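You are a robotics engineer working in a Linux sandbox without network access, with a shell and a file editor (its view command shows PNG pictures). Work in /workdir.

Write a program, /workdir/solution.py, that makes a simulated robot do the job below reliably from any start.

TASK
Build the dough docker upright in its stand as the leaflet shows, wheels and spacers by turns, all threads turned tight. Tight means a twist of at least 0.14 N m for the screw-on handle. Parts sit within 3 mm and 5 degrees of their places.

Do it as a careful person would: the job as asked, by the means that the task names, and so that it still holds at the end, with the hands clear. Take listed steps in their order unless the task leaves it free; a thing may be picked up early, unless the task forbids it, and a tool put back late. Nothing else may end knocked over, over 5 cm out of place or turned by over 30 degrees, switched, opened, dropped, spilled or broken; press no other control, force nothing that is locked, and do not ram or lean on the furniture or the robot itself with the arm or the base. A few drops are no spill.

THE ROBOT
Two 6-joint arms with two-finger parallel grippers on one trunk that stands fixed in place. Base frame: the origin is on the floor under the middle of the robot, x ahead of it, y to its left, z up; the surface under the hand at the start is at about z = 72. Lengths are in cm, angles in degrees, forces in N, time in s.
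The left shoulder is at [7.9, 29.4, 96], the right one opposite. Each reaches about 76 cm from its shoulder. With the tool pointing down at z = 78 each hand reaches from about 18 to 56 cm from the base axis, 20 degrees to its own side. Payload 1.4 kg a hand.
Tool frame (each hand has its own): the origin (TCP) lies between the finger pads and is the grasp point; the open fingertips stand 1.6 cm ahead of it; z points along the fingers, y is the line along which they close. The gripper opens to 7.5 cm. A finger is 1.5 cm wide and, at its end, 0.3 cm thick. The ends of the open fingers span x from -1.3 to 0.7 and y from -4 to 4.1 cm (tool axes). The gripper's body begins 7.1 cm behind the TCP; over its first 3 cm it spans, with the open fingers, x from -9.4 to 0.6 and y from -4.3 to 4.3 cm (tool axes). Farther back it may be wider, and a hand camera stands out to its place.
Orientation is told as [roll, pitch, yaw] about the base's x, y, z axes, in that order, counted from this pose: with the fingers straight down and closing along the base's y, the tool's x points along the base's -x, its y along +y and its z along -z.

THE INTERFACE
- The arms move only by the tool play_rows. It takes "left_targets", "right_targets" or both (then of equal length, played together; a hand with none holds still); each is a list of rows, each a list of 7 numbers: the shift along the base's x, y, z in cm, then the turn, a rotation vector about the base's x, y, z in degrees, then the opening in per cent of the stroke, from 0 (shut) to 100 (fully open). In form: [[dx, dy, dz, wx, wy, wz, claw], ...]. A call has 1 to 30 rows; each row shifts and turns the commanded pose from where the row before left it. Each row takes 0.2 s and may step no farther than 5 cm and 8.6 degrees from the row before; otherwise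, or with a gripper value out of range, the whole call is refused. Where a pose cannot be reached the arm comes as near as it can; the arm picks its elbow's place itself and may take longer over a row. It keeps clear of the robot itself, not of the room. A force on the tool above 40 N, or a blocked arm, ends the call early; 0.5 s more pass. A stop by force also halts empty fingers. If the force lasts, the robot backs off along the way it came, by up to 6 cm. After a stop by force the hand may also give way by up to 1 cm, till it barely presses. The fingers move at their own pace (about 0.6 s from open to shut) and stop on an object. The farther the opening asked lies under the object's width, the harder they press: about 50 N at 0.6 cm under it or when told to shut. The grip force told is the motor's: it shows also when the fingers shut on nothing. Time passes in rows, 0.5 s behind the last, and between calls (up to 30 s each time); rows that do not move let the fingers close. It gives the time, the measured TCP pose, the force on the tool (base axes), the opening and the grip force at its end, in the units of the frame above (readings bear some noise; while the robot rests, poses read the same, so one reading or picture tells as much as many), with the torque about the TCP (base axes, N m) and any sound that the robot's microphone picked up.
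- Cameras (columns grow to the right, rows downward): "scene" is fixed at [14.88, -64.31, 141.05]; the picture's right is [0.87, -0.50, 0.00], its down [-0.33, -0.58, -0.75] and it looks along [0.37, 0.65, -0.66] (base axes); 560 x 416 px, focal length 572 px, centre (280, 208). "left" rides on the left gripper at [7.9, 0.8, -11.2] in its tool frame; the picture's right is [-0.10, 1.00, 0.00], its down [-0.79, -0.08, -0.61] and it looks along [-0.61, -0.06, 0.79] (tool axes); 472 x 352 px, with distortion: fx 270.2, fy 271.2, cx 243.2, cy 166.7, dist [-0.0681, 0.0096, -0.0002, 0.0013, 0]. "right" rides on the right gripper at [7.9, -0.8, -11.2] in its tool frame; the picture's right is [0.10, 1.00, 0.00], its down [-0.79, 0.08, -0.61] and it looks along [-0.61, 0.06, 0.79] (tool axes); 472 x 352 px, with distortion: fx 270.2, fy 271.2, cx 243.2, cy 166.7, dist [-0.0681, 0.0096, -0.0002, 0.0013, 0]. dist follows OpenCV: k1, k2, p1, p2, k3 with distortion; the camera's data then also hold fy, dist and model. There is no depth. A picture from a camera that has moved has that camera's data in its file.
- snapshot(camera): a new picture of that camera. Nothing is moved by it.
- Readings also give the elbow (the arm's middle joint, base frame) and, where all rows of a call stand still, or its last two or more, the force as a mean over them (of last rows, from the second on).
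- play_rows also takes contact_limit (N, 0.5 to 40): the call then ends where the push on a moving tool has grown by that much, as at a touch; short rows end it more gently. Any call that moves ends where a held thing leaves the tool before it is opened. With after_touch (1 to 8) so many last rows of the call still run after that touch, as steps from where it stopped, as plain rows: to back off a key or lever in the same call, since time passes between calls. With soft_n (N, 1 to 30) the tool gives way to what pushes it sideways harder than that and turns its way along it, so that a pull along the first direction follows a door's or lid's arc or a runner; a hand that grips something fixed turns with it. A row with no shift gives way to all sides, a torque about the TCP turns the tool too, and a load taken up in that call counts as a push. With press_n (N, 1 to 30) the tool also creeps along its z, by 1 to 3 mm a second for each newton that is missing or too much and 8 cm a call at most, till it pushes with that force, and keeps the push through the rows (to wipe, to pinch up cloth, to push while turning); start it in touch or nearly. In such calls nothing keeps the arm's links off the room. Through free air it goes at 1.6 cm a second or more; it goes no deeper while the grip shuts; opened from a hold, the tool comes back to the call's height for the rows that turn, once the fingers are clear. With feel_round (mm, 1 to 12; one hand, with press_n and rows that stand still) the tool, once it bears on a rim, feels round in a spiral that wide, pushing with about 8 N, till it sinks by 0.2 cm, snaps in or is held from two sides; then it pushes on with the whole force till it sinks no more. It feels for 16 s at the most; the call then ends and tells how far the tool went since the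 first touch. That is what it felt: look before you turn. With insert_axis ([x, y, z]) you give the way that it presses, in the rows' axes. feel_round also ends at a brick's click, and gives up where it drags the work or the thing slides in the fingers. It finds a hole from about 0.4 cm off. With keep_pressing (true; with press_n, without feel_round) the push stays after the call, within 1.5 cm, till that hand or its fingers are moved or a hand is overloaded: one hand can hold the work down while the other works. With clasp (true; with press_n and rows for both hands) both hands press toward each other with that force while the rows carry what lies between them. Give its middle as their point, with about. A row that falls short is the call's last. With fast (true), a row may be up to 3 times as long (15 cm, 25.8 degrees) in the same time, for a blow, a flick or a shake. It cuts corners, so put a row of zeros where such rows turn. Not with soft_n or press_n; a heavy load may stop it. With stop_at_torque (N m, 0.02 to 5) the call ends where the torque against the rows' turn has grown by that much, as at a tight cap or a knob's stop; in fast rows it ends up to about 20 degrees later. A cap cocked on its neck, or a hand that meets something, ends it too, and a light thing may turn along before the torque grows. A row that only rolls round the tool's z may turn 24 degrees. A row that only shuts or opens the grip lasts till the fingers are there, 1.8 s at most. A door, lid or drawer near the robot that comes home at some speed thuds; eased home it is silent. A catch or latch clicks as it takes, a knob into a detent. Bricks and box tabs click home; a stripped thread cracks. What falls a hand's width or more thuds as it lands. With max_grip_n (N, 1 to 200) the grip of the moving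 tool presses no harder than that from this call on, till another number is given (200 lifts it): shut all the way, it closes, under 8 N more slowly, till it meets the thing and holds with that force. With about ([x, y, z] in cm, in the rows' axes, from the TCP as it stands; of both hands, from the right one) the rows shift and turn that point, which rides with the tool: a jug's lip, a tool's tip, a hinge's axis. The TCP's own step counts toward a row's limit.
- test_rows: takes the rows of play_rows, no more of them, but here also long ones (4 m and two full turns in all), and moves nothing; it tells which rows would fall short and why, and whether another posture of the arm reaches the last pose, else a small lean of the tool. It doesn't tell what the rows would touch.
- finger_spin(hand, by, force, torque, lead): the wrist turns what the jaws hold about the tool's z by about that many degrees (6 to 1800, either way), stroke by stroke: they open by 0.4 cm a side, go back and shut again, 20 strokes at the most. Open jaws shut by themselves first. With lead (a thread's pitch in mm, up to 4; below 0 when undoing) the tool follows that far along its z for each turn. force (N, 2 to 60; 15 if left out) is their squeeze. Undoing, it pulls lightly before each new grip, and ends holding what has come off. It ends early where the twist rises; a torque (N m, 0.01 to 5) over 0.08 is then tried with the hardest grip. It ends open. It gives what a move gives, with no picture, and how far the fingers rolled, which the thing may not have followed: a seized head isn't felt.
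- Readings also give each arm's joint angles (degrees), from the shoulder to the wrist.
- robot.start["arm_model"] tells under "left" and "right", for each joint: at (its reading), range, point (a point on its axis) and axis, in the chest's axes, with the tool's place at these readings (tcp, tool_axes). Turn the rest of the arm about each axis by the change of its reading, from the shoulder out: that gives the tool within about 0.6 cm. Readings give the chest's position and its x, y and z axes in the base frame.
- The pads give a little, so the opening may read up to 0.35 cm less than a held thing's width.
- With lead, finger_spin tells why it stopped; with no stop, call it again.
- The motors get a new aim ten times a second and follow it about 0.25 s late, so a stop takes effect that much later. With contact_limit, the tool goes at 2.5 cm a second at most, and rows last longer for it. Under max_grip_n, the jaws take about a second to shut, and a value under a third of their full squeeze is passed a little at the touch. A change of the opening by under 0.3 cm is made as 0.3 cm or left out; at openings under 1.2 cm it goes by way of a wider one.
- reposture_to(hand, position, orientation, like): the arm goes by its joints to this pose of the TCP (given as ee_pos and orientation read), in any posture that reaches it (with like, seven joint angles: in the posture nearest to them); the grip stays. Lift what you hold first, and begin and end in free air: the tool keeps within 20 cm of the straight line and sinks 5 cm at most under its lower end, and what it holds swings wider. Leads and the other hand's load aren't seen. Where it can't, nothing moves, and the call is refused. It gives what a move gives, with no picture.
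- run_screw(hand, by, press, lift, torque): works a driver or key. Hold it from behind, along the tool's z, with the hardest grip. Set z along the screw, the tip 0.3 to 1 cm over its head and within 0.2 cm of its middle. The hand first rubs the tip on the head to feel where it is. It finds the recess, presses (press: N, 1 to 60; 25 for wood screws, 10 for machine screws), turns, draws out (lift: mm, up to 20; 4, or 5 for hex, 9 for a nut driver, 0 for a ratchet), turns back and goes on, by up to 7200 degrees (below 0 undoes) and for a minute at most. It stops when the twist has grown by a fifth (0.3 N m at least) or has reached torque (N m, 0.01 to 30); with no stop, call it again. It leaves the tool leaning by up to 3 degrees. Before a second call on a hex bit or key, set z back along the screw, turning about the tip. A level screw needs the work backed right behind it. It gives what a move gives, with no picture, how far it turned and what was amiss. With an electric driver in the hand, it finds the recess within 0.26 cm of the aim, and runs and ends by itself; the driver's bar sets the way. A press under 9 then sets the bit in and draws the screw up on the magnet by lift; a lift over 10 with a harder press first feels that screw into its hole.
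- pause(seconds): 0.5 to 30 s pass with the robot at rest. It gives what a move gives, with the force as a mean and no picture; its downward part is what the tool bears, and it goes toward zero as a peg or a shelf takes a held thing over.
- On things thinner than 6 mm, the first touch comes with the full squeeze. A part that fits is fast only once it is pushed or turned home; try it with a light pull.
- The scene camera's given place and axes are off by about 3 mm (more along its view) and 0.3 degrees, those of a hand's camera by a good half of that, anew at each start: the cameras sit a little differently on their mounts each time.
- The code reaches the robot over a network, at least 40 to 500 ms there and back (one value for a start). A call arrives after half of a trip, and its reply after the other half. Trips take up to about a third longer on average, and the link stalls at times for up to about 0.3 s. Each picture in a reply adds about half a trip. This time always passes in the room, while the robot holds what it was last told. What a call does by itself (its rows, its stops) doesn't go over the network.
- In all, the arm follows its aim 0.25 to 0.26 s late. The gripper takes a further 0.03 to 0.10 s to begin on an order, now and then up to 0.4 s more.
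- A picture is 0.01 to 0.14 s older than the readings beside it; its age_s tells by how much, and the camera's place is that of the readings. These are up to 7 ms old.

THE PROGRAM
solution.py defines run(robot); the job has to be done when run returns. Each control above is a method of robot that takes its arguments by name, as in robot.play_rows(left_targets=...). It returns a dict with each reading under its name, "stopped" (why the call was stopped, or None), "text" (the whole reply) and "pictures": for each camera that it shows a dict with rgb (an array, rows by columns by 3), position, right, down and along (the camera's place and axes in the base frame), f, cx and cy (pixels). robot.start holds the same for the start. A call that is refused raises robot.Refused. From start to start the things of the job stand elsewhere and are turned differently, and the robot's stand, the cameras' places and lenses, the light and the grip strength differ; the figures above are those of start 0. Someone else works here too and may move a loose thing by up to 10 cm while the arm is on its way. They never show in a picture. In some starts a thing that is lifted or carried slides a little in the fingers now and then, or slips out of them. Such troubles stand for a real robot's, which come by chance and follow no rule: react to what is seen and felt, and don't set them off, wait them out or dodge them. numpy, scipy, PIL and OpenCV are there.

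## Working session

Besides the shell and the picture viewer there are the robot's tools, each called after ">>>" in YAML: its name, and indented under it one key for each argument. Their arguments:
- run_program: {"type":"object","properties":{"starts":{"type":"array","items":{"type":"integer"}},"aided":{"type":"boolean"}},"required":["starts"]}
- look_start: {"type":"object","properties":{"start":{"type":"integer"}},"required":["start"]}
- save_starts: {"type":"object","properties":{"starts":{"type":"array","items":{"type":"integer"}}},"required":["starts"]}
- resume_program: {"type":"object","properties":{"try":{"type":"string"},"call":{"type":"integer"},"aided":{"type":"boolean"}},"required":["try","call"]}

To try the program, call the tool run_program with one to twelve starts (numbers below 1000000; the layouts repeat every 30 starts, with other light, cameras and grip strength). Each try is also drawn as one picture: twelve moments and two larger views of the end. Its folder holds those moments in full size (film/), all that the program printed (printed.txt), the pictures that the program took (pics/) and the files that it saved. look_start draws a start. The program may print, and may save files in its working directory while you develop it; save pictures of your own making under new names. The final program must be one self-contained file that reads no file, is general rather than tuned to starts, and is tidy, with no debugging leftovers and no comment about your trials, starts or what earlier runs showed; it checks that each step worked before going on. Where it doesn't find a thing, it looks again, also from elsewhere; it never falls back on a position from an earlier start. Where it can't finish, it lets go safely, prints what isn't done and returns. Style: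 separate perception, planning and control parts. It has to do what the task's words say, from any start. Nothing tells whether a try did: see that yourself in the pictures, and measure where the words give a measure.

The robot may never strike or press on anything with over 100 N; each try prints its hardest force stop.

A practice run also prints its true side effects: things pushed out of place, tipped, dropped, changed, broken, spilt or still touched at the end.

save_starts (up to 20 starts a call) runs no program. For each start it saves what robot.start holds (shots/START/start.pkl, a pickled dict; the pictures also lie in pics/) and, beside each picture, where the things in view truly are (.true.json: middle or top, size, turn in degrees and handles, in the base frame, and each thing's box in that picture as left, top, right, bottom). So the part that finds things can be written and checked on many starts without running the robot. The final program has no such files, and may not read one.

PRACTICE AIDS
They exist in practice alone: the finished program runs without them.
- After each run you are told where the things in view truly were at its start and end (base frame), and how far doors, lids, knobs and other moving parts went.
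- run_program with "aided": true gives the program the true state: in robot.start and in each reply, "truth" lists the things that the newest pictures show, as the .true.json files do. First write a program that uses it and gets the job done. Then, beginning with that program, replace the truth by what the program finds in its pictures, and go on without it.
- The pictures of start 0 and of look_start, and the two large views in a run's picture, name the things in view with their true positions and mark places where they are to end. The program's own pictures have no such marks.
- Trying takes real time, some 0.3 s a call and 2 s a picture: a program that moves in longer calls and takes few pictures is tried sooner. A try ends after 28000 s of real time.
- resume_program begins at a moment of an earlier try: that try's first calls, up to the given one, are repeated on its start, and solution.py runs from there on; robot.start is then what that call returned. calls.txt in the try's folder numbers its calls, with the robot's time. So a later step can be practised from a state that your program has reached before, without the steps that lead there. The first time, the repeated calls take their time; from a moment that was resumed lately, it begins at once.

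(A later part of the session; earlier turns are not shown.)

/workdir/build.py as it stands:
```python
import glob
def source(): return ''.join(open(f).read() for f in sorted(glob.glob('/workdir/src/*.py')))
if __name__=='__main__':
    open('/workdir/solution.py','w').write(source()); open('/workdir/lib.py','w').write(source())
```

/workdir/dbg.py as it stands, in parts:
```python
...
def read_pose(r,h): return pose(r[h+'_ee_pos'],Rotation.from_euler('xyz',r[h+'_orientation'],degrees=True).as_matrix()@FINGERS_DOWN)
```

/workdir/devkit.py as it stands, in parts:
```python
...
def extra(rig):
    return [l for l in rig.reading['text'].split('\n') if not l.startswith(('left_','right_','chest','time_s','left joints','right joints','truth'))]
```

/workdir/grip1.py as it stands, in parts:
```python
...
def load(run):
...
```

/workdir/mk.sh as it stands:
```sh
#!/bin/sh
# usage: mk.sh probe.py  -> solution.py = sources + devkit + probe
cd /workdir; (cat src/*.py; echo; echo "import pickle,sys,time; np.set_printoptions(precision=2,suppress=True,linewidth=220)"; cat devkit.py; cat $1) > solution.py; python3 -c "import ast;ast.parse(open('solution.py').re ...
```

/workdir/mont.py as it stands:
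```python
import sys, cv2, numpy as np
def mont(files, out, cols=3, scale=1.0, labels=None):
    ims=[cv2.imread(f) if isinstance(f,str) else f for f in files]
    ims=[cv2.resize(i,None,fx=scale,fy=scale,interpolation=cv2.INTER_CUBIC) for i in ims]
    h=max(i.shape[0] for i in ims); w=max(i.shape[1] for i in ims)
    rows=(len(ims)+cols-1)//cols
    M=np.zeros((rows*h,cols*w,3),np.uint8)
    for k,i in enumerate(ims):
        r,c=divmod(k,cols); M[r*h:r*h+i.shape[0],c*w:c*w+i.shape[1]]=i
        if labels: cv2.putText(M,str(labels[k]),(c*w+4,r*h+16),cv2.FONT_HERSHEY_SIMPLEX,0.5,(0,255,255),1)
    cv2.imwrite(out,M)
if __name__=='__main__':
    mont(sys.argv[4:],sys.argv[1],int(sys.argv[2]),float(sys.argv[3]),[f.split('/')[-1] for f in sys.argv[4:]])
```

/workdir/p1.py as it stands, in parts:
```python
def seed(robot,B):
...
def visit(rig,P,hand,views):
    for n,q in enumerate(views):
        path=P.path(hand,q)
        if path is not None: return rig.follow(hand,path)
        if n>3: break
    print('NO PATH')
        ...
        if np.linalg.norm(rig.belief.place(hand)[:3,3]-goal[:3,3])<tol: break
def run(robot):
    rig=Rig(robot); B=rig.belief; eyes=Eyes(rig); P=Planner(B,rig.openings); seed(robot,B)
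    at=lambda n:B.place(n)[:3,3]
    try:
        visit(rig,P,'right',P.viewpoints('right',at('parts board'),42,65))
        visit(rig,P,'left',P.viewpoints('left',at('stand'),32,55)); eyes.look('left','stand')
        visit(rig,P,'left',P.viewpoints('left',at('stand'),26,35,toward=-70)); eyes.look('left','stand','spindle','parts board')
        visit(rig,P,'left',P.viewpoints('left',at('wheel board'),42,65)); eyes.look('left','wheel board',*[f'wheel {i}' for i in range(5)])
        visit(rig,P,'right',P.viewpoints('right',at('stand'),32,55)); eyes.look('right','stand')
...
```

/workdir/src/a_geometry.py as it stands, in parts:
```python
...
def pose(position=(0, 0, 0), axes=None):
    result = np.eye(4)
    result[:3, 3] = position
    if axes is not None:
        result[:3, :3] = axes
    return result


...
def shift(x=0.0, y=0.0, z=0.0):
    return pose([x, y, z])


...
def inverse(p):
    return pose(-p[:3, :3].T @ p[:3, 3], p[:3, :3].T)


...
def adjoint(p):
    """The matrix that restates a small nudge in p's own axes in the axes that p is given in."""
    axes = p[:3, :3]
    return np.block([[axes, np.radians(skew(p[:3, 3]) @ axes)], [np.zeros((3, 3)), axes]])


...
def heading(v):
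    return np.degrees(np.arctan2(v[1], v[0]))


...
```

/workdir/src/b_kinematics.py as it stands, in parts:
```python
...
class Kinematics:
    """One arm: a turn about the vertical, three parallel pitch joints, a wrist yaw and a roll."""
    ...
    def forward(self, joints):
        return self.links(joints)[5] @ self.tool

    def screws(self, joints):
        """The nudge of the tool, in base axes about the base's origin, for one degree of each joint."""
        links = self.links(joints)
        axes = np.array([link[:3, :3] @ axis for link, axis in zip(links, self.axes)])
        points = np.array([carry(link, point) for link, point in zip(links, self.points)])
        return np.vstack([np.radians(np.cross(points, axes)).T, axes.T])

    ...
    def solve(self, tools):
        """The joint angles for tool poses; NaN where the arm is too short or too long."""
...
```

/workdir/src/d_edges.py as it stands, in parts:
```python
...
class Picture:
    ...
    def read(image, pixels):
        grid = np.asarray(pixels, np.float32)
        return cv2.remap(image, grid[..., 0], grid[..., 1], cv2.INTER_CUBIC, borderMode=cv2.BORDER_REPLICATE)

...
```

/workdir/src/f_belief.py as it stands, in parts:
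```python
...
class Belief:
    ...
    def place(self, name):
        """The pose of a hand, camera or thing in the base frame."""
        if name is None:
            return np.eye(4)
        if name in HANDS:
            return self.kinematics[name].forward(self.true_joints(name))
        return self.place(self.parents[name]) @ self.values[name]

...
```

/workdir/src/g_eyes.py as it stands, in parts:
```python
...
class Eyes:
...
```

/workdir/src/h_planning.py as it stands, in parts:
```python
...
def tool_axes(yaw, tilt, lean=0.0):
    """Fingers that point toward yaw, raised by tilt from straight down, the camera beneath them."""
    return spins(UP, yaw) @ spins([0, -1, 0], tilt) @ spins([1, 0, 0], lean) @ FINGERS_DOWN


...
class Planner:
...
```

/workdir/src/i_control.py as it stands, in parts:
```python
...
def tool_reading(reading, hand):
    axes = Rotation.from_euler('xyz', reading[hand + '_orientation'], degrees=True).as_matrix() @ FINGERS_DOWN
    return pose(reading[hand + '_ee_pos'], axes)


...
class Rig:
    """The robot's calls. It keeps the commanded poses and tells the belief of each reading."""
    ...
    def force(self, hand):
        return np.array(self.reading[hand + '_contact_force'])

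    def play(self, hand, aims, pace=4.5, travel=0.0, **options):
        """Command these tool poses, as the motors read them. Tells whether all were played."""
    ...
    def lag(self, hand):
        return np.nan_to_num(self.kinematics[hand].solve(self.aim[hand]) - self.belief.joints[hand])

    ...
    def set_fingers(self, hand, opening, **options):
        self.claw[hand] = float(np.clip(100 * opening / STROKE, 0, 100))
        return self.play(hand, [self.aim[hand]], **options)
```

View /workdir/runs/010_start0/film.png

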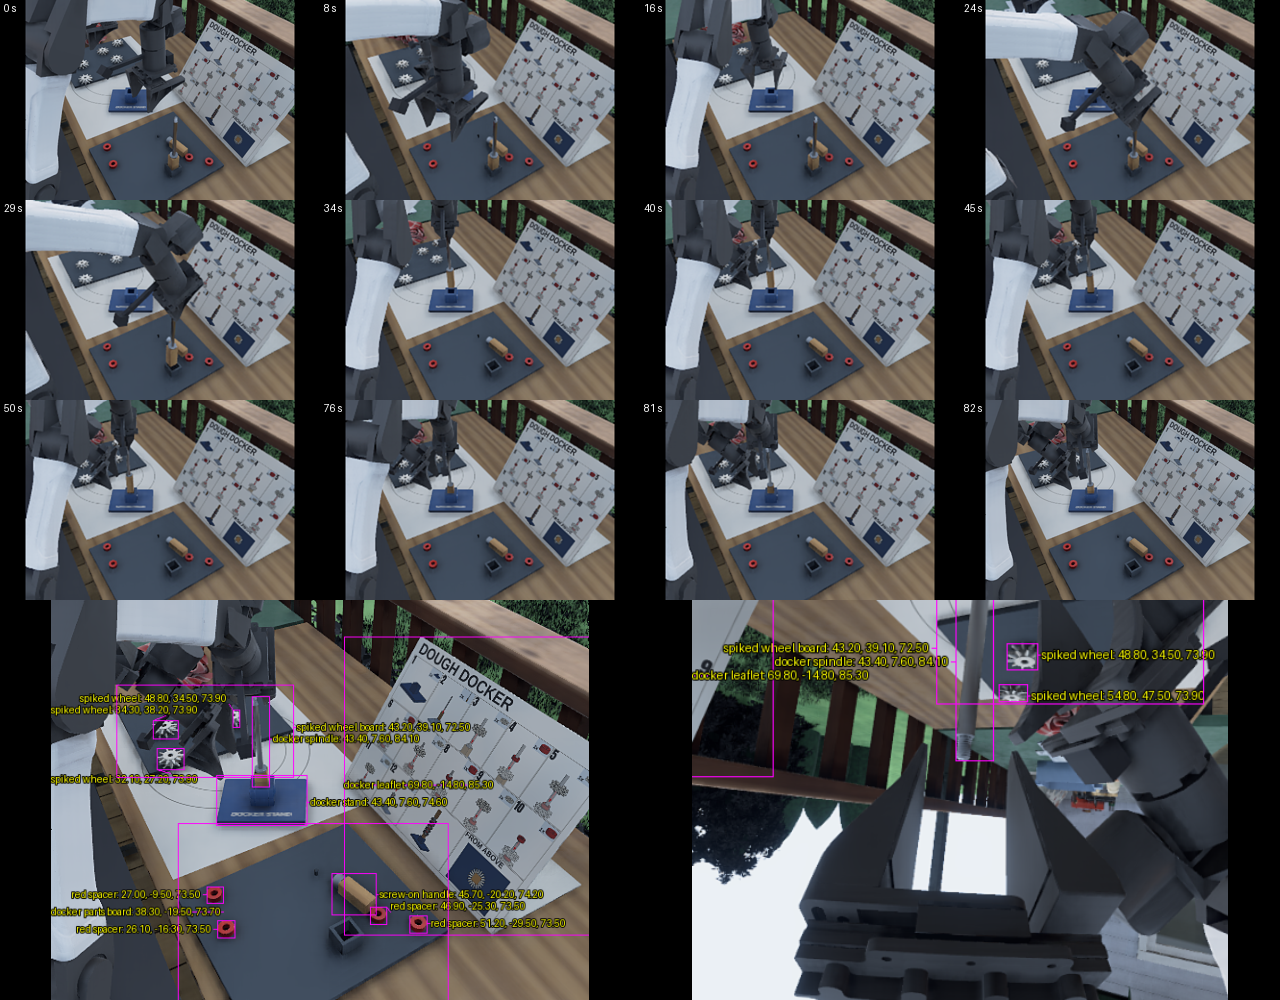

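```bash
cd /workdir && python3 - <<'E'
import pickle,numpy as np
np.set_printoptions(precision=2,suppress=True,linewidth=220)
L=pickle.load(open('runs/010_start0/lag.pkl','rb'))
for h,goal,q,aim,run,side,ok,sag,band in L:
    if h=='right': print(q.round(0),'lag',aim-q,'run',np.clip(run,-9,9).round(1),'sag',sag)
E
ls runs/007_start3 runs/006_start3; head -c 1500 runs/010_start0/calls.txt
```

```text
[ 15.  -4. 110.  74.  90.  -3.] lag [-0.1  -0.42  0.32  0.39  0.56 -0.18] run [-7.2 -9.   9.   2.7  0.7 -9. ] sag [ 0.1   0.15 -0.07 -0.04  0.    0.09]
[44. 46. 63. 66. 90. -1.] lag [ 0.19  0.73 -0.39 -0.72  0.43  0.22] run [ 9.   9.  -9.  -9.  -0.2  2.2] sag [ 0.01  0.09 -0.01 -0.12  0.   -0.  ]
[ 14.  -5. 111.  72.  86.  -1.] lag [-0.36 -0.47  0.4   0.5  -0.75  0.35] run [-9.  -9.   9.   5.4 -4.3  1.7] sag [-0.02  0.15 -0.02 -0.08 -0.08  0.  ]
[  6. -10. 120.  38.  89.   6.] lag [-0.24 -0.51  0.36 -0.37  0.56  0.77] run [-8.2 -5.4  9.  -9.   2.7  7. ] sag [ 0.01  0.16 -0.05  0.02 -0.05  0.18]
[  5.  -1. 123.  26.  89.   6.] lag [-0.31  0.58  0.57 -0.62  0.27  0.38] run [-0.7  8.9  3.3 -9.  -0.1 -0.1] sag [-0.01  0.05  0.02 -0.04 -0.05  0.18]
[  5.  -3. 114.  38.  89.   6.] lag [-0.18 -1.06 -0.85 -0.26  0.19  0.3 ] run [-0.  -2.6 -9.   9.  -0.  -0. ] sag [-0.01  0.05  0.02 -0.04 -0.05  0.18]
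[ 43.  43.  46.  61.  79. -11.] lag [ 0.16  0.54 -1.17  0.28 -0.74 -0.45] run [ 9.  9. -9.  9. -9. -9.] sag [-0.06 -0.01 -0.27 -0.12 -0.09  0.08]
[ 43.  42.  55.  54.  78. -12.] lag [ 0.31 -0.73 -0.39 -0.29 -0.59 -0.53] run [ 0.2 -2.4  9.  -7.7 -0.6 -0.7] sag [-0.06 -0.05 -0.55  0.01 -0.05  0.01]
[ 43.  42.  54.  54.  78. -12.] lag [ 0.2  -0.94 -1.61  0.24  0.13 -0.25] run [ 0.1 -0.2 -0.8  0.3  0.1 -0.2] sag [-0.06 -0.05 -0.78  0.01 -0.05  0.01]
[ 43.  42.  54.  54.  78. -11.] lag [ 0.16 -0.85 -1.23 -0.44 -0.47  0.1 ] run [-0.  -0.3 -0.6 -0.2 -0.3  0.2] sag [-0.06 -0.05 -0.78  0.01 -0.05  0.01]
[ 43.  42.  54.  54.  78. -12.] lag [ 0.16 -0.9  -0.31 -0.37  0.5  -0.03] run [-0.  -0.2  0.1 -0.   0.2 -0.4] sag [-0.06 -0.05 -0.78  0.01 -0.05  0.01]
[ 43.  42.  54.  54.  78. -12.] lag [ 0.11 -0.85 -0.36 -0.49  0.66  0.57] run [-0.  -0.8  1.3 -0.7  0.1  0.6] sag [-0.06 -0.11 -0.84 -0.01 -0.05  0.01]
[ 43.  42.  53.  54.  78. -11.] lag [ 0.16 -0.92 -0.42 -0.88  0.55  0.38] run [ 0.1 -0.2 -0.1 -0.1  0.1  0.1] sag [-0.06 -0.11 -0.84 -0.01 -0.05  0.01]
[ 43.  42.  54.  54.  78. -12.] lag [ 0.2  -0.95 -0.3  -0.52  0.49 -0.12] run [-0.1 -0.1  0.9 -0.4  0.  -0.1] sag [-0.06 -0.11 -0.84 -0.01 -0.05  0.01]
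[ 43.  42.  54.  54.  78. -11.] lag [ 0.18 -1.03 -0.54 -0.61  0.25  0.27] run [ 0.2 -0.2  0.  -0.1 -0.   0.1] sag [-0.06 -0.11 -0.84 -0.01 -0.05  0.01]
[ 43.  42.  54.  54.  78. -12.] lag [-0.19 -0.98 -0.88 -0.11 -0.4  -0.28] run [-0.2 -0.8  0.5 -0.1 -0.2 -0.7] sag [-0.06 -0.19 -0.84 -0.01 -0.05  0.08]
[ 43.  42.  54.  55.  78. -12.] lag [ 0.09 -1.15 -1.06 -0.25  0.29  0.48] run [ 0.1 -0.2 -0.6  0.3  0.2  0.2] sag [-0.06 -0.19 -0.84 -0.01 -0.05  0.08]
[ 43.  42.  54.  54.  78. -12.] lag [-0.17 -1.2  -0.25 -0.5  -0.52  0.32] run [-0.1 -0.3  0.3 -0.7 -0.2 -0. ] sag [-0.06 -0.19 -0.84 -0.03 -0.05  0.08]
[ 43.  41.  54.  54.  78. -12.] lag [ 0.07 -0.97 -0.65 -0.5   0.33 -0.28] run [ 0.2 -0.3  0.  -0.1  0.1 -0.1] sag [-0.06 -0.19 -0.84 -0.03 -0.05  0.08]
[ 43.  41.  55.  53.  78. -12.] lag [ 0.07 -1.41  3.11 -3.97  0.06  0.48] run [-0.  -1.3  6.9 -6.  -0.1  0.2] sag [-0.06 -0.19 -0.84 -0.03 -0.05  0.08]
[ 42.  31.  86.  20.  75. -11.] lag [  0.51   4.68 -10.14  11.9    1.88  -0.38] run [-0.   3.1  6.7 -9.  -0.  -0. ] sag [-0.06 -0.19 -0.84 -0.03 -0.05  0.08]
[ 40.  18.  99.  15.  72. -12.] lag [ 0.37  2.43 -7.63 11.1   1.28 -0.79] run [-1.6 -9.   5.   5.7 -1.  -1.2] sag [ 0.22  0.21 -1.24  0.37  0.35 -0.09]
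runs/006_start3:
calls.txt
film
film.png
log.pkl
pics
printed.txt
rec.pkl
solution.py

runs/007_start3:
calls.txt
film
film.png
log.pkl
pics
printed.txt
rec.pkl
solution.py
1 2.1 s play_rows
2 4.5 s play_rows
3 4.7 s snapshot
4 7.6 s play_rows
5 7.7 s snapshot
6 11.4 s play_rows
7 11.5 s snapshot
8 16.1 s play_rows
9 16.3 s snapshot
10 20.2 s play_rows
11 20.4 s snapshot
12 23.5 s play_rows
13 23.7 s snapshot
14 25.4 s play_rows
15 25.7 s snapshot
16 27.2 s play_rows
17 28.7 s play_rows
18 28.9 s snapshot
19 33.8 s play_rows
20 39.7 s play_rows
21 39.8 s snapshot
22 40.3 s snapshot
23 41.6 s play_rows
24 42.5 s play_rows
25 43.4 s play_rows
26 44.3 s play_rows
27 44.4 s snapshot
28 44.9 s snapshot
29 45.9 s play_rows
30 46.8 s play_rows
31 47.9 s play_rows
32 48.7 s play_rows
33 48.9 s snapshot
34 49.3 s snapshot
35 50.4 s play_rows
36 51.2 s play_rows
37 52.1 s play_rows
38 53.1 s play_rows
39 53.2 s snapshot
40 53.7 s snapshot
41 55.0 s play_rows
42 55.2 s snapshot
43 75.7 s play_rows
44 75.8 s snapshot
45 78.4 s play_rows
46 78.6 s snapshot
47 79.9 s play_rows
48 81.4 s play_rows
49 81.6 s snapshot
50 82.1 s snapshot
```

```bash
cd /workdir && python3 - <<'E'
s=open('p1.py').read()
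open('pcommon.py','w').write(s[:s.index('def run(robot)')])
E
cat pcommon.py > p2.py && cat >> p2.py <<'E'
def run(robot):
    Rig.follow=_follow
    rig=Rig(robot); B=rig.belief; eyes=Eyes(rig); P=Planner(B,rig.openings); seed(robot,B)
    h='right'; K=rig.kinematics[h]; rng=np.random.default_rng(0); R=[]
    def rec(tag): R.append((tag,rig.aim[h].copy(),{k:v for k,v in rig.reading.items() if k.startswith(h) or k in('text','time_s')}))
    visit(rig,P,'left',[rig.kinematics['left'].solve(pose([28,35,92],tool_axes(0,10)))])
    st=B.place('stand')[:3,3]; hd=heading(st-K.points[0])
    q0=K.solve(pose(st+[0,0,23],tool_axes(hd,32)))
    visit(rig,P,h,[q0]); rec('go')
    raw=lambda *qs,**k: rig.play(h,K.forward(np.array(qs)),**k)
    for i in range(30): raw(q0+rng.uniform(-2,2,6)); rec('rand')
    for rep in range(3):
        for back in(1.5,2.2,4):
            s=np.array([1,1,-1,1,-1,1])*(1 if rep<2 else -1)
            raw(q0-s*back,q0-s*back,q0); rec(f'back{back}')
    for d in(1,-1):
        raw(q0-d*3,q0-d*3,q0); rec('ramp0')
        for i in range(1,13): raw(q0+d*.07*i); rec('ramp')
    rig.set_fingers(h,0)
    q1=K.solve(pose(st+[0,0,9.5],tool_axes(hd,32))@shift(y=0)); T=pose(B.place('stand')[:3,3]+[0,0,6],tool_axes(hd,32)); T[:3,3]+=-6*np.array([np.cos(np.radians(hd)),np.sin(np.radians(hd)),0])
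    visit(rig,P,h,[K.solve(T)]); rec('go')
    for mode in range(4):
        a=rig.aim[h].copy(); rec('before')
        if mode<2: rig.play(h,[shift(z=-8)@a],pace=[1,4][mode],contact_limit=8)
        elif mode==2: rig.play(h,[a,a],press_n=6,insert_axis=[0,0,-1])
        else: rig.play(h,[shift(z=-.2*k)@a for k in range(1,8)],press_n=6,insert_axis=[0,0,-1])
        rec(f'stop{mode}'); print(extra(rig),rig.reading['time_s'],a[:3,3],rig.aim[h][:3,3],rig.reading[h+'_ee_pos'],rig.force(h))
        if mode>=2: rig.aim[h]=tool_reading(rig.reading,h)
        rig.play(h,[shift(z=3.5)@rig.aim[h]]); rec('after'); print(rig.aim[h][:3,3],rig.reading[h+'_ee_pos'])
        qq=K.solve(rig.aim[h])
        for sg in(1,-1): raw(qq+sg*2); rec(f'probe{mode}')
        raw(qq)
    pickle.dump((R,robot.start['arm_model']),open('rec.pkl','wb'))
E
./mk.sh p2.py
```

```text
(no output)
```

>>> run_program:
  starts: [0,5]
  aided: true

```text
start 0: the program ran to its end; ended at 100 s after 89 calls; force stops 0; side effects: none; picture: runs/011_start0/film.png
truly, at the start (base frame, cm): docker stand middle [43.4, 7.6, 74.6], turned -30.0 degrees; docker spindle middle [40.6, -26.4, 83.9], turned -88.0 degrees; spiked wheel middle [32.1, 27.2, 73.9], turned -109.0 degrees; red spacer middle [51.2, -29.5, 73.5], turned -88.0 degrees; spiked wheel middle [34.3, 38.2, 73.9], turned -27.0 degrees; red spacer middle [27.0, -9.5, 73.5], turned 71.0 degrees; spiked wheel middle [54.8, 47.5, 73.9], turned -63.0 degrees; red spacer middle [26.1, -16.3, 73.5], turned -21.0 degrees; spiked wheel middle [45.8, 43.8, 73.9], turned -158.0 degrees; red spacer middle [46.9, -25.3, 73.5], turned -43.0 degrees; spiked wheel middle [48.8, 34.5, 73.9], turned 156.0 degrees; screw-on handle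 middle [45.7, -20.2, 74.2], turned 102.0 degrees; docker parts board middle [38.3, -19.5, 73.7], turned -88.0 degrees; spiked wheel board middle [43.2, 39.1, 72.5], turned -91.0 degrees; docker leaflet middle [69.8, -14.8, 85.3], turned -90.0 degrees
truly, at the end (base frame, cm): docker stand middle [43.4, 7.6, 74.6], turned -30.0 degrees; docker spindle middle [40.6, -26.4, 83.9], turned -88.0 degrees; spiked wheel middle [32.1, 27.2, 73.9], turned -109.0 degrees; red spacer middle [51.2, -29.5, 73.5], turned -88.0 degrees; spiked wheel middle [34.3, 38.2, 73.9], turned -27.0 degrees; red spacer middle [27.0, -9.5, 73.5], turned 71.0 degrees; spiked wheel middle [54.8, 47.5, 73.9], turned -63.0 degrees; red spacer middle [26.1, -16.3, 73.5], turned -21.0 degrees; spiked wheel middle [45.8, 43.8, 73.9], turned -158.0 degrees; red spacer middle [46.9, -25.3, 73.5], turned -43.0 degrees; spiked wheel middle [48.8, 34.5, 73.9], turned 156.0 degrees; screw-on handle middle [45.7, -20.2, 74.2], turned 102.0 degrees; spiked wheel board middle [43.2, 39.1, 72.5], turned -91.0 degrees; docker parts board middle [38.3, -19.5, 73.7], turned -88.0 degrees; docker leaflet middle [69.8, -14.8, 85.3], turned -90.0 degrees; red towel middle [44.9, 65.2, 74.2], its own corners [[40.6, 54.7, 74.6], [53.8, 58.7, 72.3], [45.9, 61.4, 78.0], [35.0, 76.0, 72.3]], 19% lying open
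{'name': 'screw-on handle', 'centre': [45.7, -20.2, 74.2], 'size': [2.4, 2.4, 7.4], 'yaw': 102.0, 'tilt': 90, 'foot_top_z': [73.0, 75.4]}
["stopped in row 6 (right hand): the force on the tool changed by as much as was asked; the commanded pose now lies on the row's line, as far along as the tool got"] 78.8 [39.25  3.58 78.6 ] [39.25  3.58 75.36] [39.81, 3.99, 75.36] [0.4 0.4 1.3]
[39.25  3.58 78.86] [39.23, 3.5, 77.65]
["stopped in row 2 (right hand): the force on the tool changed by as much as was asked; the commanded pose now lies on the row's line, as far along as the tool got"] 85.5 [39.25  3.58 78.86] [39.25  3.58 75.39] [40.33, 4.31, 75.39] [-0.1 -0.7  0.9]
[39.25  3.58 78.89] [39.77, 3.78, 77.59]
[] 90.2 [39.25  3.58 78.89] [39.25  3.58 78.89] [40.51, 4.27, 78.93] [ 0.  -1.5  2.6]
[40.51  4.27 82.43] [39.73, 3.46, 80.14]
[] 96.0 [40.51  4.27 82.43] [40.51  4.27 81.03] [40.48, 4.41, 78.89] [0.8 0.1 2.6]
[40.48  4.41 82.39] [39.63, 3.55, 80.14]

start 5: the program ran to its end; ended at 101 s after 89 calls; force stops 0; side effects: none; picture: runs/011_start5/film.png
truly, at the start (base frame, cm): docker stand middle [36.7, 4.4, 74.6], turned -124.0 degrees; docker spindle middle [36.3, -32.0, 83.9], turned -87.0 degrees; spiked wheel middle [28.9, 22.7, 73.9], turned -77.0 degrees; red spacer middle [48.1, -33.8, 73.5], turned -133.0 degrees; spiked wheel middle [28.5, 35.9, 73.9], turned -77.0 degrees; red spacer middle [33.3, -12.5, 73.5], turned -161.0 degrees; spiked wheel middle [48.4, 39.6, 73.9], turned -82.0 degrees; red spacer middle [31.4, -25.1, 73.5], turned -21.0 degrees; spiked wheel middle [38.0, 35.8, 73.9], turned -49.0 degrees; red spacer middle [43.1, -32.2, 73.5], turned 131.0 degrees; spiked wheel middle [36.7, 23.9, 73.9],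 turned 102.0 degrees; screw-on handle middle [34.8, -17.8, 74.2], turned 143.0 degrees; docker parts board middle [34.0, -25.1, 73.7], turned -87.0 degrees; spiked wheel board middle [34.4, 33.8, 72.5], turned -91.0 degrees; docker leaflet middle [66.0, -18.1, 85.3], turned -90.0 degrees
truly, at the end (base frame, cm): docker stand middle [36.7, 4.4, 74.6], turned -124.0 degrees; docker spindle middle [36.3, -32.0, 83.9], turned -87.0 degrees; spiked wheel middle [28.9, 22.7, 73.9], turned -77.0 degrees; red spacer middle [48.1, -33.8, 73.5], turned -133.0 degrees; spiked wheel middle [28.5, 35.9, 73.9], turned -77.0 degrees; red spacer middle [33.3, -12.5, 73.5], turned -161.0 degrees; spiked wheel middle [48.4, 39.6, 73.9], turned -82.0 degrees; red spacer middle [31.4, -25.1, 73.5], turned -21.0 degrees; spiked wheel middle [38.0, 35.8, 73.9], turned -49.0 degrees; red spacer middle [43.1, -32.2, 73.5], turned 131.0 degrees; spiked wheel middle [36.7, 23.9, 73.9], turned 102.0 degrees; screw-on handle middle [34.8, -17.8, 74.2], turned 143.0 degrees; spiked wheel board middle [34.4, 33.8, 72.5], turned -91.0 degrees; docker parts board middle [34.0, -25.1, 73.7], turned -87.0 degrees; red towel middle [39.9, 60.2, 74.2], its own corners [[35.6, 49.7, 74.6], [48.8, 53.7, 72.3], [40.9, 56.4, 78.0], [30.0, 71.0, 72.3]], 19% lying open; docker leaflet middle [66.0, -18.1, 85.3], turned -90.0 degrees
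{'name': 'screw-on handle', 'centre': [34.8, -17.8, 74.2], 'size': [2.4, 2.4, 7.4], 'yaw': 143.0, 'tilt': 90, 'foot_top_z': [73.0, 75.4]}
["stopped in row 4 (right hand): the force on the tool changed by as much as was asked; the commanded pose now lies on the row's line, as far along as the tool got"] 79.6 [32.33 -0.29 77.35] [32.33 -0.29 75.27] [32.67, 0.0, 75.27] [-0.4  0.6 -0.1]
[32.33 -0.29 78.77] [32.34, -0.45, 77.92]
["stopped in row 2 (right hand): the force on the tool changed by as much as was asked; the commanded pose now lies on the row's line, as far along as the tool got"] 86.1 [32.33 -0.29 78.77] [32.33 -0.29 75.31] [32.99, 0.16, 75.31] [ 0.3 -0.7  0.8]
[32.33 -0.29 78.81] [32.59, -0.29, 77.81]
[] 90.9 [32.34 -0.29 78.81] [32.34 -0.29 78.81] [33.16, 0.21, 78.69] [ 0.1 -2.1  2.5]
[33.16  0.21 82.19] [32.61, -0.46, 80.52]
[] 96.7 [33.16  0.21 82.19] [33.16  0.21 80.79] [33.23, 0.26, 78.75] [-2.5 -2.9  2.1]
[33.23  0.26 82.25] [32.52, -0.48, 80.57]
```

```bash
cd /workdir && cat > an2.py <<'E'
from dbg import *
import sys
for run in sys.argv[1:]:
    R,m=pickle.load(open(f'runs/{run}/rec.pkl','rb')); h='right'; K=Kinematics(m[h],[0,0,96])
    lag=[];tau=[];tags=[];Q=[]
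    for tag,aim,r in R:
        T=read_pose(r,h); q=K.solve(T); S=adjoint(inverse(pose(T[:3,3])))@K.screws(q)
        tau.append(np.degrees(S[:3].T@r[h+'_contact_force'])/100+S[3:].T@r[h+'_wrist_torque']); lag.append(K.solve(aim)-q); tags.append(tag); Q.append(q)
    lag=np.array(lag);tau=np.array(tau);Q=np.array(Q);sel=np.array([t=='rand' for t in tags])
    co=np.array([np.polyfit(tau[sel,j],lag[sel,j],1) for j in range(6)]); est=tau*co[:,0]+co[:,1]
    print(run,'deg/Nm',co[:,0],'off',co[:,1],'res',(lag-est)[sel].std(0))
    d=np.diff(Q,axis=0,prepend=Q[:1])
    for s in(1,-1): print(' lag',s,np.array([lag[sel&(s*d[:,j]>.4),j].mean() for j in range(6)]),np.array([lag[sel&(s*d[:,j]>.4),j].std() for j in range(6)]))
    if run==sys.argv[1]:
      for i,t in enumerate(tags):
        if t.startswith(('back','ramp')): print(t.ljust(8),'lag',lag[i],'dq',d[i])
        elif t not in('rand',): print(t.ljust(8),'lag',lag[i],'est',est[i])
E
python3 an2.py 011_start0 011_start5; cat runs/011_start0/printed.txt | cut -c1-300
```

```text
011_start0 deg/Nm [-0.46 -0.32 -0.18  0.01 -0.72 -3.86] off [ 0.02  0.02 -0.46  0.19  0.05  0.03] res [0.26 0.85 0.53 0.37 0.45 0.3 ]
 lag 1 [ 0.27  1.19 -0.12  0.4   0.53  0.37] [0.07 0.28 0.38 0.21 0.15 0.11]
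 lag -1 [-0.36 -1.02 -0.79 -0.1  -0.42 -0.35] [0.08 0.28 0.51 0.25 0.09 0.2 ]
go       lag [ 0.26 -1.06  0.51 -0.85  0.57  0.27] est [ 0.25  0.35 -0.1   0.17 -0.02  0.39]
back1.5  lag [ 0.28 -0.12 -0.77  0.29 -0.38  0.19] dq [-1.63 -0.76  0.4  -1.95 -0.66 -0.98]
back2.2  lag [ 0.23  0.59 -0.62  0.33 -0.71  0.14] dq [ 0.05 -0.71 -0.15 -0.04  0.32  0.05]
back4    lag [ 0.08  1.01  0.04  0.16 -0.77  0.35] dq [ 0.15 -0.42 -0.66  0.17  0.06 -0.21]
back1.5  lag [ 0.37  0.97 -0.97  0.3  -0.33  0.43] dq [-0.29  0.04  1.   -0.15 -0.44 -0.08]
back2.2  lag [ 0.16  1.01 -1.12  0.52 -0.58  0.5 ] dq [ 0.21 -0.04  0.16 -0.22  0.25 -0.08]
back4    lag [ 0.23  0.98 -0.26  0.18 -0.4   0.31] dq [-0.07  0.03 -0.87  0.34 -0.18  0.19]
back1.5  lag [-0.51 -0.53  0.44 -0.41  0.2  -0.48] dq [ 0.74  1.51 -0.7   0.59 -0.6   0.8 ]
back2.2  lag [-0.58 -0.94  0.83 -0.49  0.27 -0.55] dq [ 0.07  0.42 -0.39  0.07 -0.06  0.06]
back4    lag [-0.28 -1.8   0.65 -0.86  0.43 -0.29] dq [-0.3   0.85  0.18  0.37 -0.16 -0.25]
ramp0    lag [0.07 0.9  0.6  0.4  0.52 0.17] dq [-0.35 -2.69  0.05 -1.26 -0.09 -0.47]
ramp     lag [0.16 0.9  0.13 0.28 0.59 0.26] dq [-0.02  0.07  0.54  0.19 -0.01 -0.01]
ramp     lag [0.1  0.85 0.19 0.38 0.49 0.22] dq [ 0.13  0.12  0.02 -0.04  0.17  0.11]
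ramp     lag [ 0.18  0.99 -0.4   0.54  0.57  0.3 ] dq [-0.01 -0.07  0.66 -0.09 -0.   -0.01]
ramp     lag [ 0.23  0.52 -0.01 -0.17  0.53  0.35] dq [ 0.02  0.54 -0.32  0.78  0.11  0.02]
ramp     lag [ 0.18  0.7  -0.07  0.02  0.48  0.24] dq [ 0.11 -0.11  0.13 -0.12  0.11  0.18]
ramp     lag [ 0.25  0.68  0.1  -0.02  0.55  0.31] dq [ 0.01  0.09 -0.1   0.11  0.    0.01]
ramp     lag [ 0.28  0.65 -0.04  0.06  0.65  0.26] dq [ 0.03  0.1   0.21 -0.01 -0.03  0.12]
ramp     lag [ 0.27  0.79 -0.2   0.18  0.68  0.26] dq [ 0.08 -0.07  0.23 -0.05  0.04  0.07]
ramp     lag [ 0.36  0.86 -0.22  0.25  0.81  0.26] dq [-0.02  0.01  0.09  0.   -0.06  0.07]
ramp     lag [ 0.37  0.91 -0.11  0.31  0.85  0.28] dq [ 0.06  0.02 -0.04  0.01  0.03  0.05]
ramp     lag [ 0.14  0.7  -0.05  0.16  0.22  0.35] dq [0.3  0.28 0.   0.22 0.7  0.  ]
ramp     lag [ 0.19  0.86 -0.1   0.35  0.38  0.4 ] dq [ 0.02 -0.09  0.12 -0.13 -0.09  0.02]
ramp0    lag [-0.52 -1.24 -0.23 -0.72 -0.64 -0.41] dq [-0.14  1.27 -0.71  0.24  0.18 -0.03]
ramp     lag [-0.36 -1.02 -0.46 -0.43 -0.55 -0.37] dq [-0.23 -0.29  0.15 -0.36 -0.16 -0.11]
ramp     lag [-0.37 -1.08 -0.12 -0.52 -0.39 -0.39] dq [-0.06 -0.02 -0.41  0.02 -0.23 -0.05]
ramp     lag [-0.3  -1.14 -0.29 -0.5  -0.29 -0.34] dq [-0.14 -0.01  0.1  -0.1  -0.17 -0.12]
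ramp     lag [-0.33 -1.03 -0.3  -0.41 -0.34 -0.37] dq [-0.04 -0.18 -0.06 -0.16 -0.02 -0.04]
ramp     lag [-0.42 -1.1  -0.16 -0.49 -0.47 -0.54] dq [ 0.02  0.01 -0.21  0.01  0.06  0.1 ]
ramp     lag [-0.36 -0.82 -0.4   0.06 -0.42 -0.25] dq [-0.12 -0.35  0.17 -0.62 -0.12 -0.36]
ramp     lag [-0.33 -0.96 -0.31 -0.1  -0.53 -0.23] dq [-0.11  0.07 -0.15  0.09  0.04 -0.09]
ramp     lag [-0.4  -0.89  0.07 -0.26 -0.6  -0.31] dq [ 0.01 -0.14 -0.45  0.09  0.    0.01]
ramp     lag [-0.31 -1.07  0.28 -0.5  -0.48 -0.24] dq [-0.16  0.11 -0.28  0.17 -0.19 -0.14]
ramp     lag [-0.33 -1.16  0.29 -0.53 -0.58 -0.35] dq [-0.06  0.01 -0.08 -0.04  0.02  0.04]
ramp     lag [-0.27 -1.23  0.22 -0.6  -0.42 -0.23] dq [-0.13  0.   -0.    0.   -0.22 -0.19]
ramp     lag [-0.28 -1.14 -0.05 -0.52 -0.52 -0.34] dq [-0.06 -0.16  0.21 -0.15  0.02  0.04]
go       lag [ 0.31 -0.79  0.24 -0.48  0.69  0.37] est [ 0.25  0.11 -0.2   0.18 -0.06  0.31]
before   lag [ 0.31 -0.79  0.24 -0.48  0.69  0.37] est [ 0.25  0.11 -0.2   0.18 -0.06  0.31]
stop0    lag [ 0.33 -0.48  0.05  2.1   0.64  0.3 ] est [ 0.02  0.24 -0.36  0.18  0.03  0.01]
after    lag [ 0.25 -1.47 -0.94  2.58  0.66  0.32] est [-0.05 -0.42 -0.55  0.18  0.08  0.16]
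probe0   lag [0.51 0.31 0.7  2.43 0.97 0.82] est [ 0.09  0.31 -0.31  0.18  0.01  0.25]
probe0   lag [ 0.19 -1.48 -0.56  1.28  0.38 -0.  ] est [ 0.09 -0.25 -0.41  0.18 -0.05 -0.07]
before   lag [0.59 0.34 0.81 1.92 0.97 0.75] est [ 0.01  0.33 -0.35  0.18  0.08  0.15]
stop1    lag [ 0.61 -0.92  0.06  4.02  1.09  0.77] est [ 0.1   0.12 -0.46  0.19 -0.    0.26]
after    lag [ 0.59 -1.99 -0.95  4.51  1.12  0.85] est [ 0.07 -0.52 -0.59  0.19  0.01  0.25]
probe1   lag [ 0.72 -0.19  0.24  4.2   1.27  1.35] est [ 0.09  0.31 -0.27  0.18  0.03  0.21]
probe1   lag [ 0.3  -2.18 -0.57  3.28  0.61  0.44] est [-0.12 -0.25 -0.65  0.19  0.1  -0.16]
before   lag [ 0.9  -0.36  0.67  3.95  1.43  1.08] est [ 0.23  0.25 -0.26  0.18 -0.07  0.55]
stop2    lag [ 0.89 -0.87 -0.02  4.26  1.47  1.15] est [ 0.23  0.33 -0.41  0.19 -0.04  0.34]
after    lag [ 0.05 -2.03 -1.53  0.96  0.03 -0.02] est [-0.01 -0.48 -0.65  0.19  0.07  0.06]
probe2   lag [-0.04 -0.25  0.23  1.02  0.35 -0.2 ] est [-0.02  0.22 -0.38  0.18  0.08  0.28]
probe2   lag [-0.59 -1.74 -1.08 -0.12 -0.93 -0.79] est [-0.1  -0.37 -0.76  0.19  0.07 -0.17]
before   lag [ 0.03  0.1  -0.09  1.39 -0.03 -0.07] est [-0.15  0.21 -0.5   0.19  0.13 -0.15]
stop3    lag [-0.18 -2.94 -0.85  3.79 -0.17 -0.22] est [ 0.14  0.43 -0.29  0.18 -0.02  0.06]
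after    lag [ 0.   -1.83 -1.77  0.99 -0.03  0.02] est [ 0.25 -0.44 -0.55  0.18 -0.08  0.29]
probe3   lag [-0.1  -0.05 -0.18  1.52  0.13 -0.09] est [-0.05  0.19 -0.44  0.19  0.13  0.11]
probe3   lag [-0.48 -1.73 -1.28 -0.02 -0.95 -0.54] est [-0.   -0.04 -0.25  0.18  0.03 -0.27]
011_start5 deg/Nm [-0.73 -0.35 -0.34  0.03 -0.17 -3.08] off [ 0.1  -0.24  0.08 -0.09  0.04  0.06] res [0.2  0.74 0.36 0.43 0.4  0.28]
 lag 1 [0.33 0.77 0.59 0.32 0.46 0.32] [0.14 0.16 0.26 0.18 0.11 0.13]
 lag -1 [-0.22 -1.21 -0.54 -0.55 -0.37 -0.29] [0.12 0.18 0.25 0.18 0.19 0.11]
{'name': 'screw-on handle', 'centre': [45.7, -20.2, 74.2], 'size': [2.4, 2.4, 7.4], 'yaw': 102.0, 'tilt': 90, 'foot_top_z': [73.0, 75.4]}
["stopped in row 6 (right hand): the force on the tool changed by as much as was asked; the commanded pose now lies on the row's line, as far along as the tool got"] 78.8 [39.25  3.58 78.6 ] [39.25  3.58 75.36] [39.81, 3.99, 75.36] [0.4 0.4 1.3]
[39.25  3.58 78.86] [39.23, 3.5, 77.65]
["stopped in row 2 (right hand): the force on the tool changed by as much as was asked; the commanded pose now lies on the row's line, as far along as the tool got"] 85.5 [39.25  3.58 78.86] [39.25  3.58 75.39] [40.33, 4.31, 75.39] [-0.1 -0.7  0.9]
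[39.25  3.58 78.89] [39.77, 3.78, 77.59]
[] 90.2 [39.25  3.58 78.89] [39.25  3.58 78.89] [40.51, 4.27, 78.93] [ 0.  -1.5  2.6]
[40.51  4.27 82.43] [39.73, 3.46, 80.14]
[] 96.0 [40.51  4.27 82.43] [40.51  4.27 81.03] [40.48, 4.41, 78.89] [0.8 0.1 2.6]
[40.48  4.41 82.39] [39.63, 3.55, 80.14]
```

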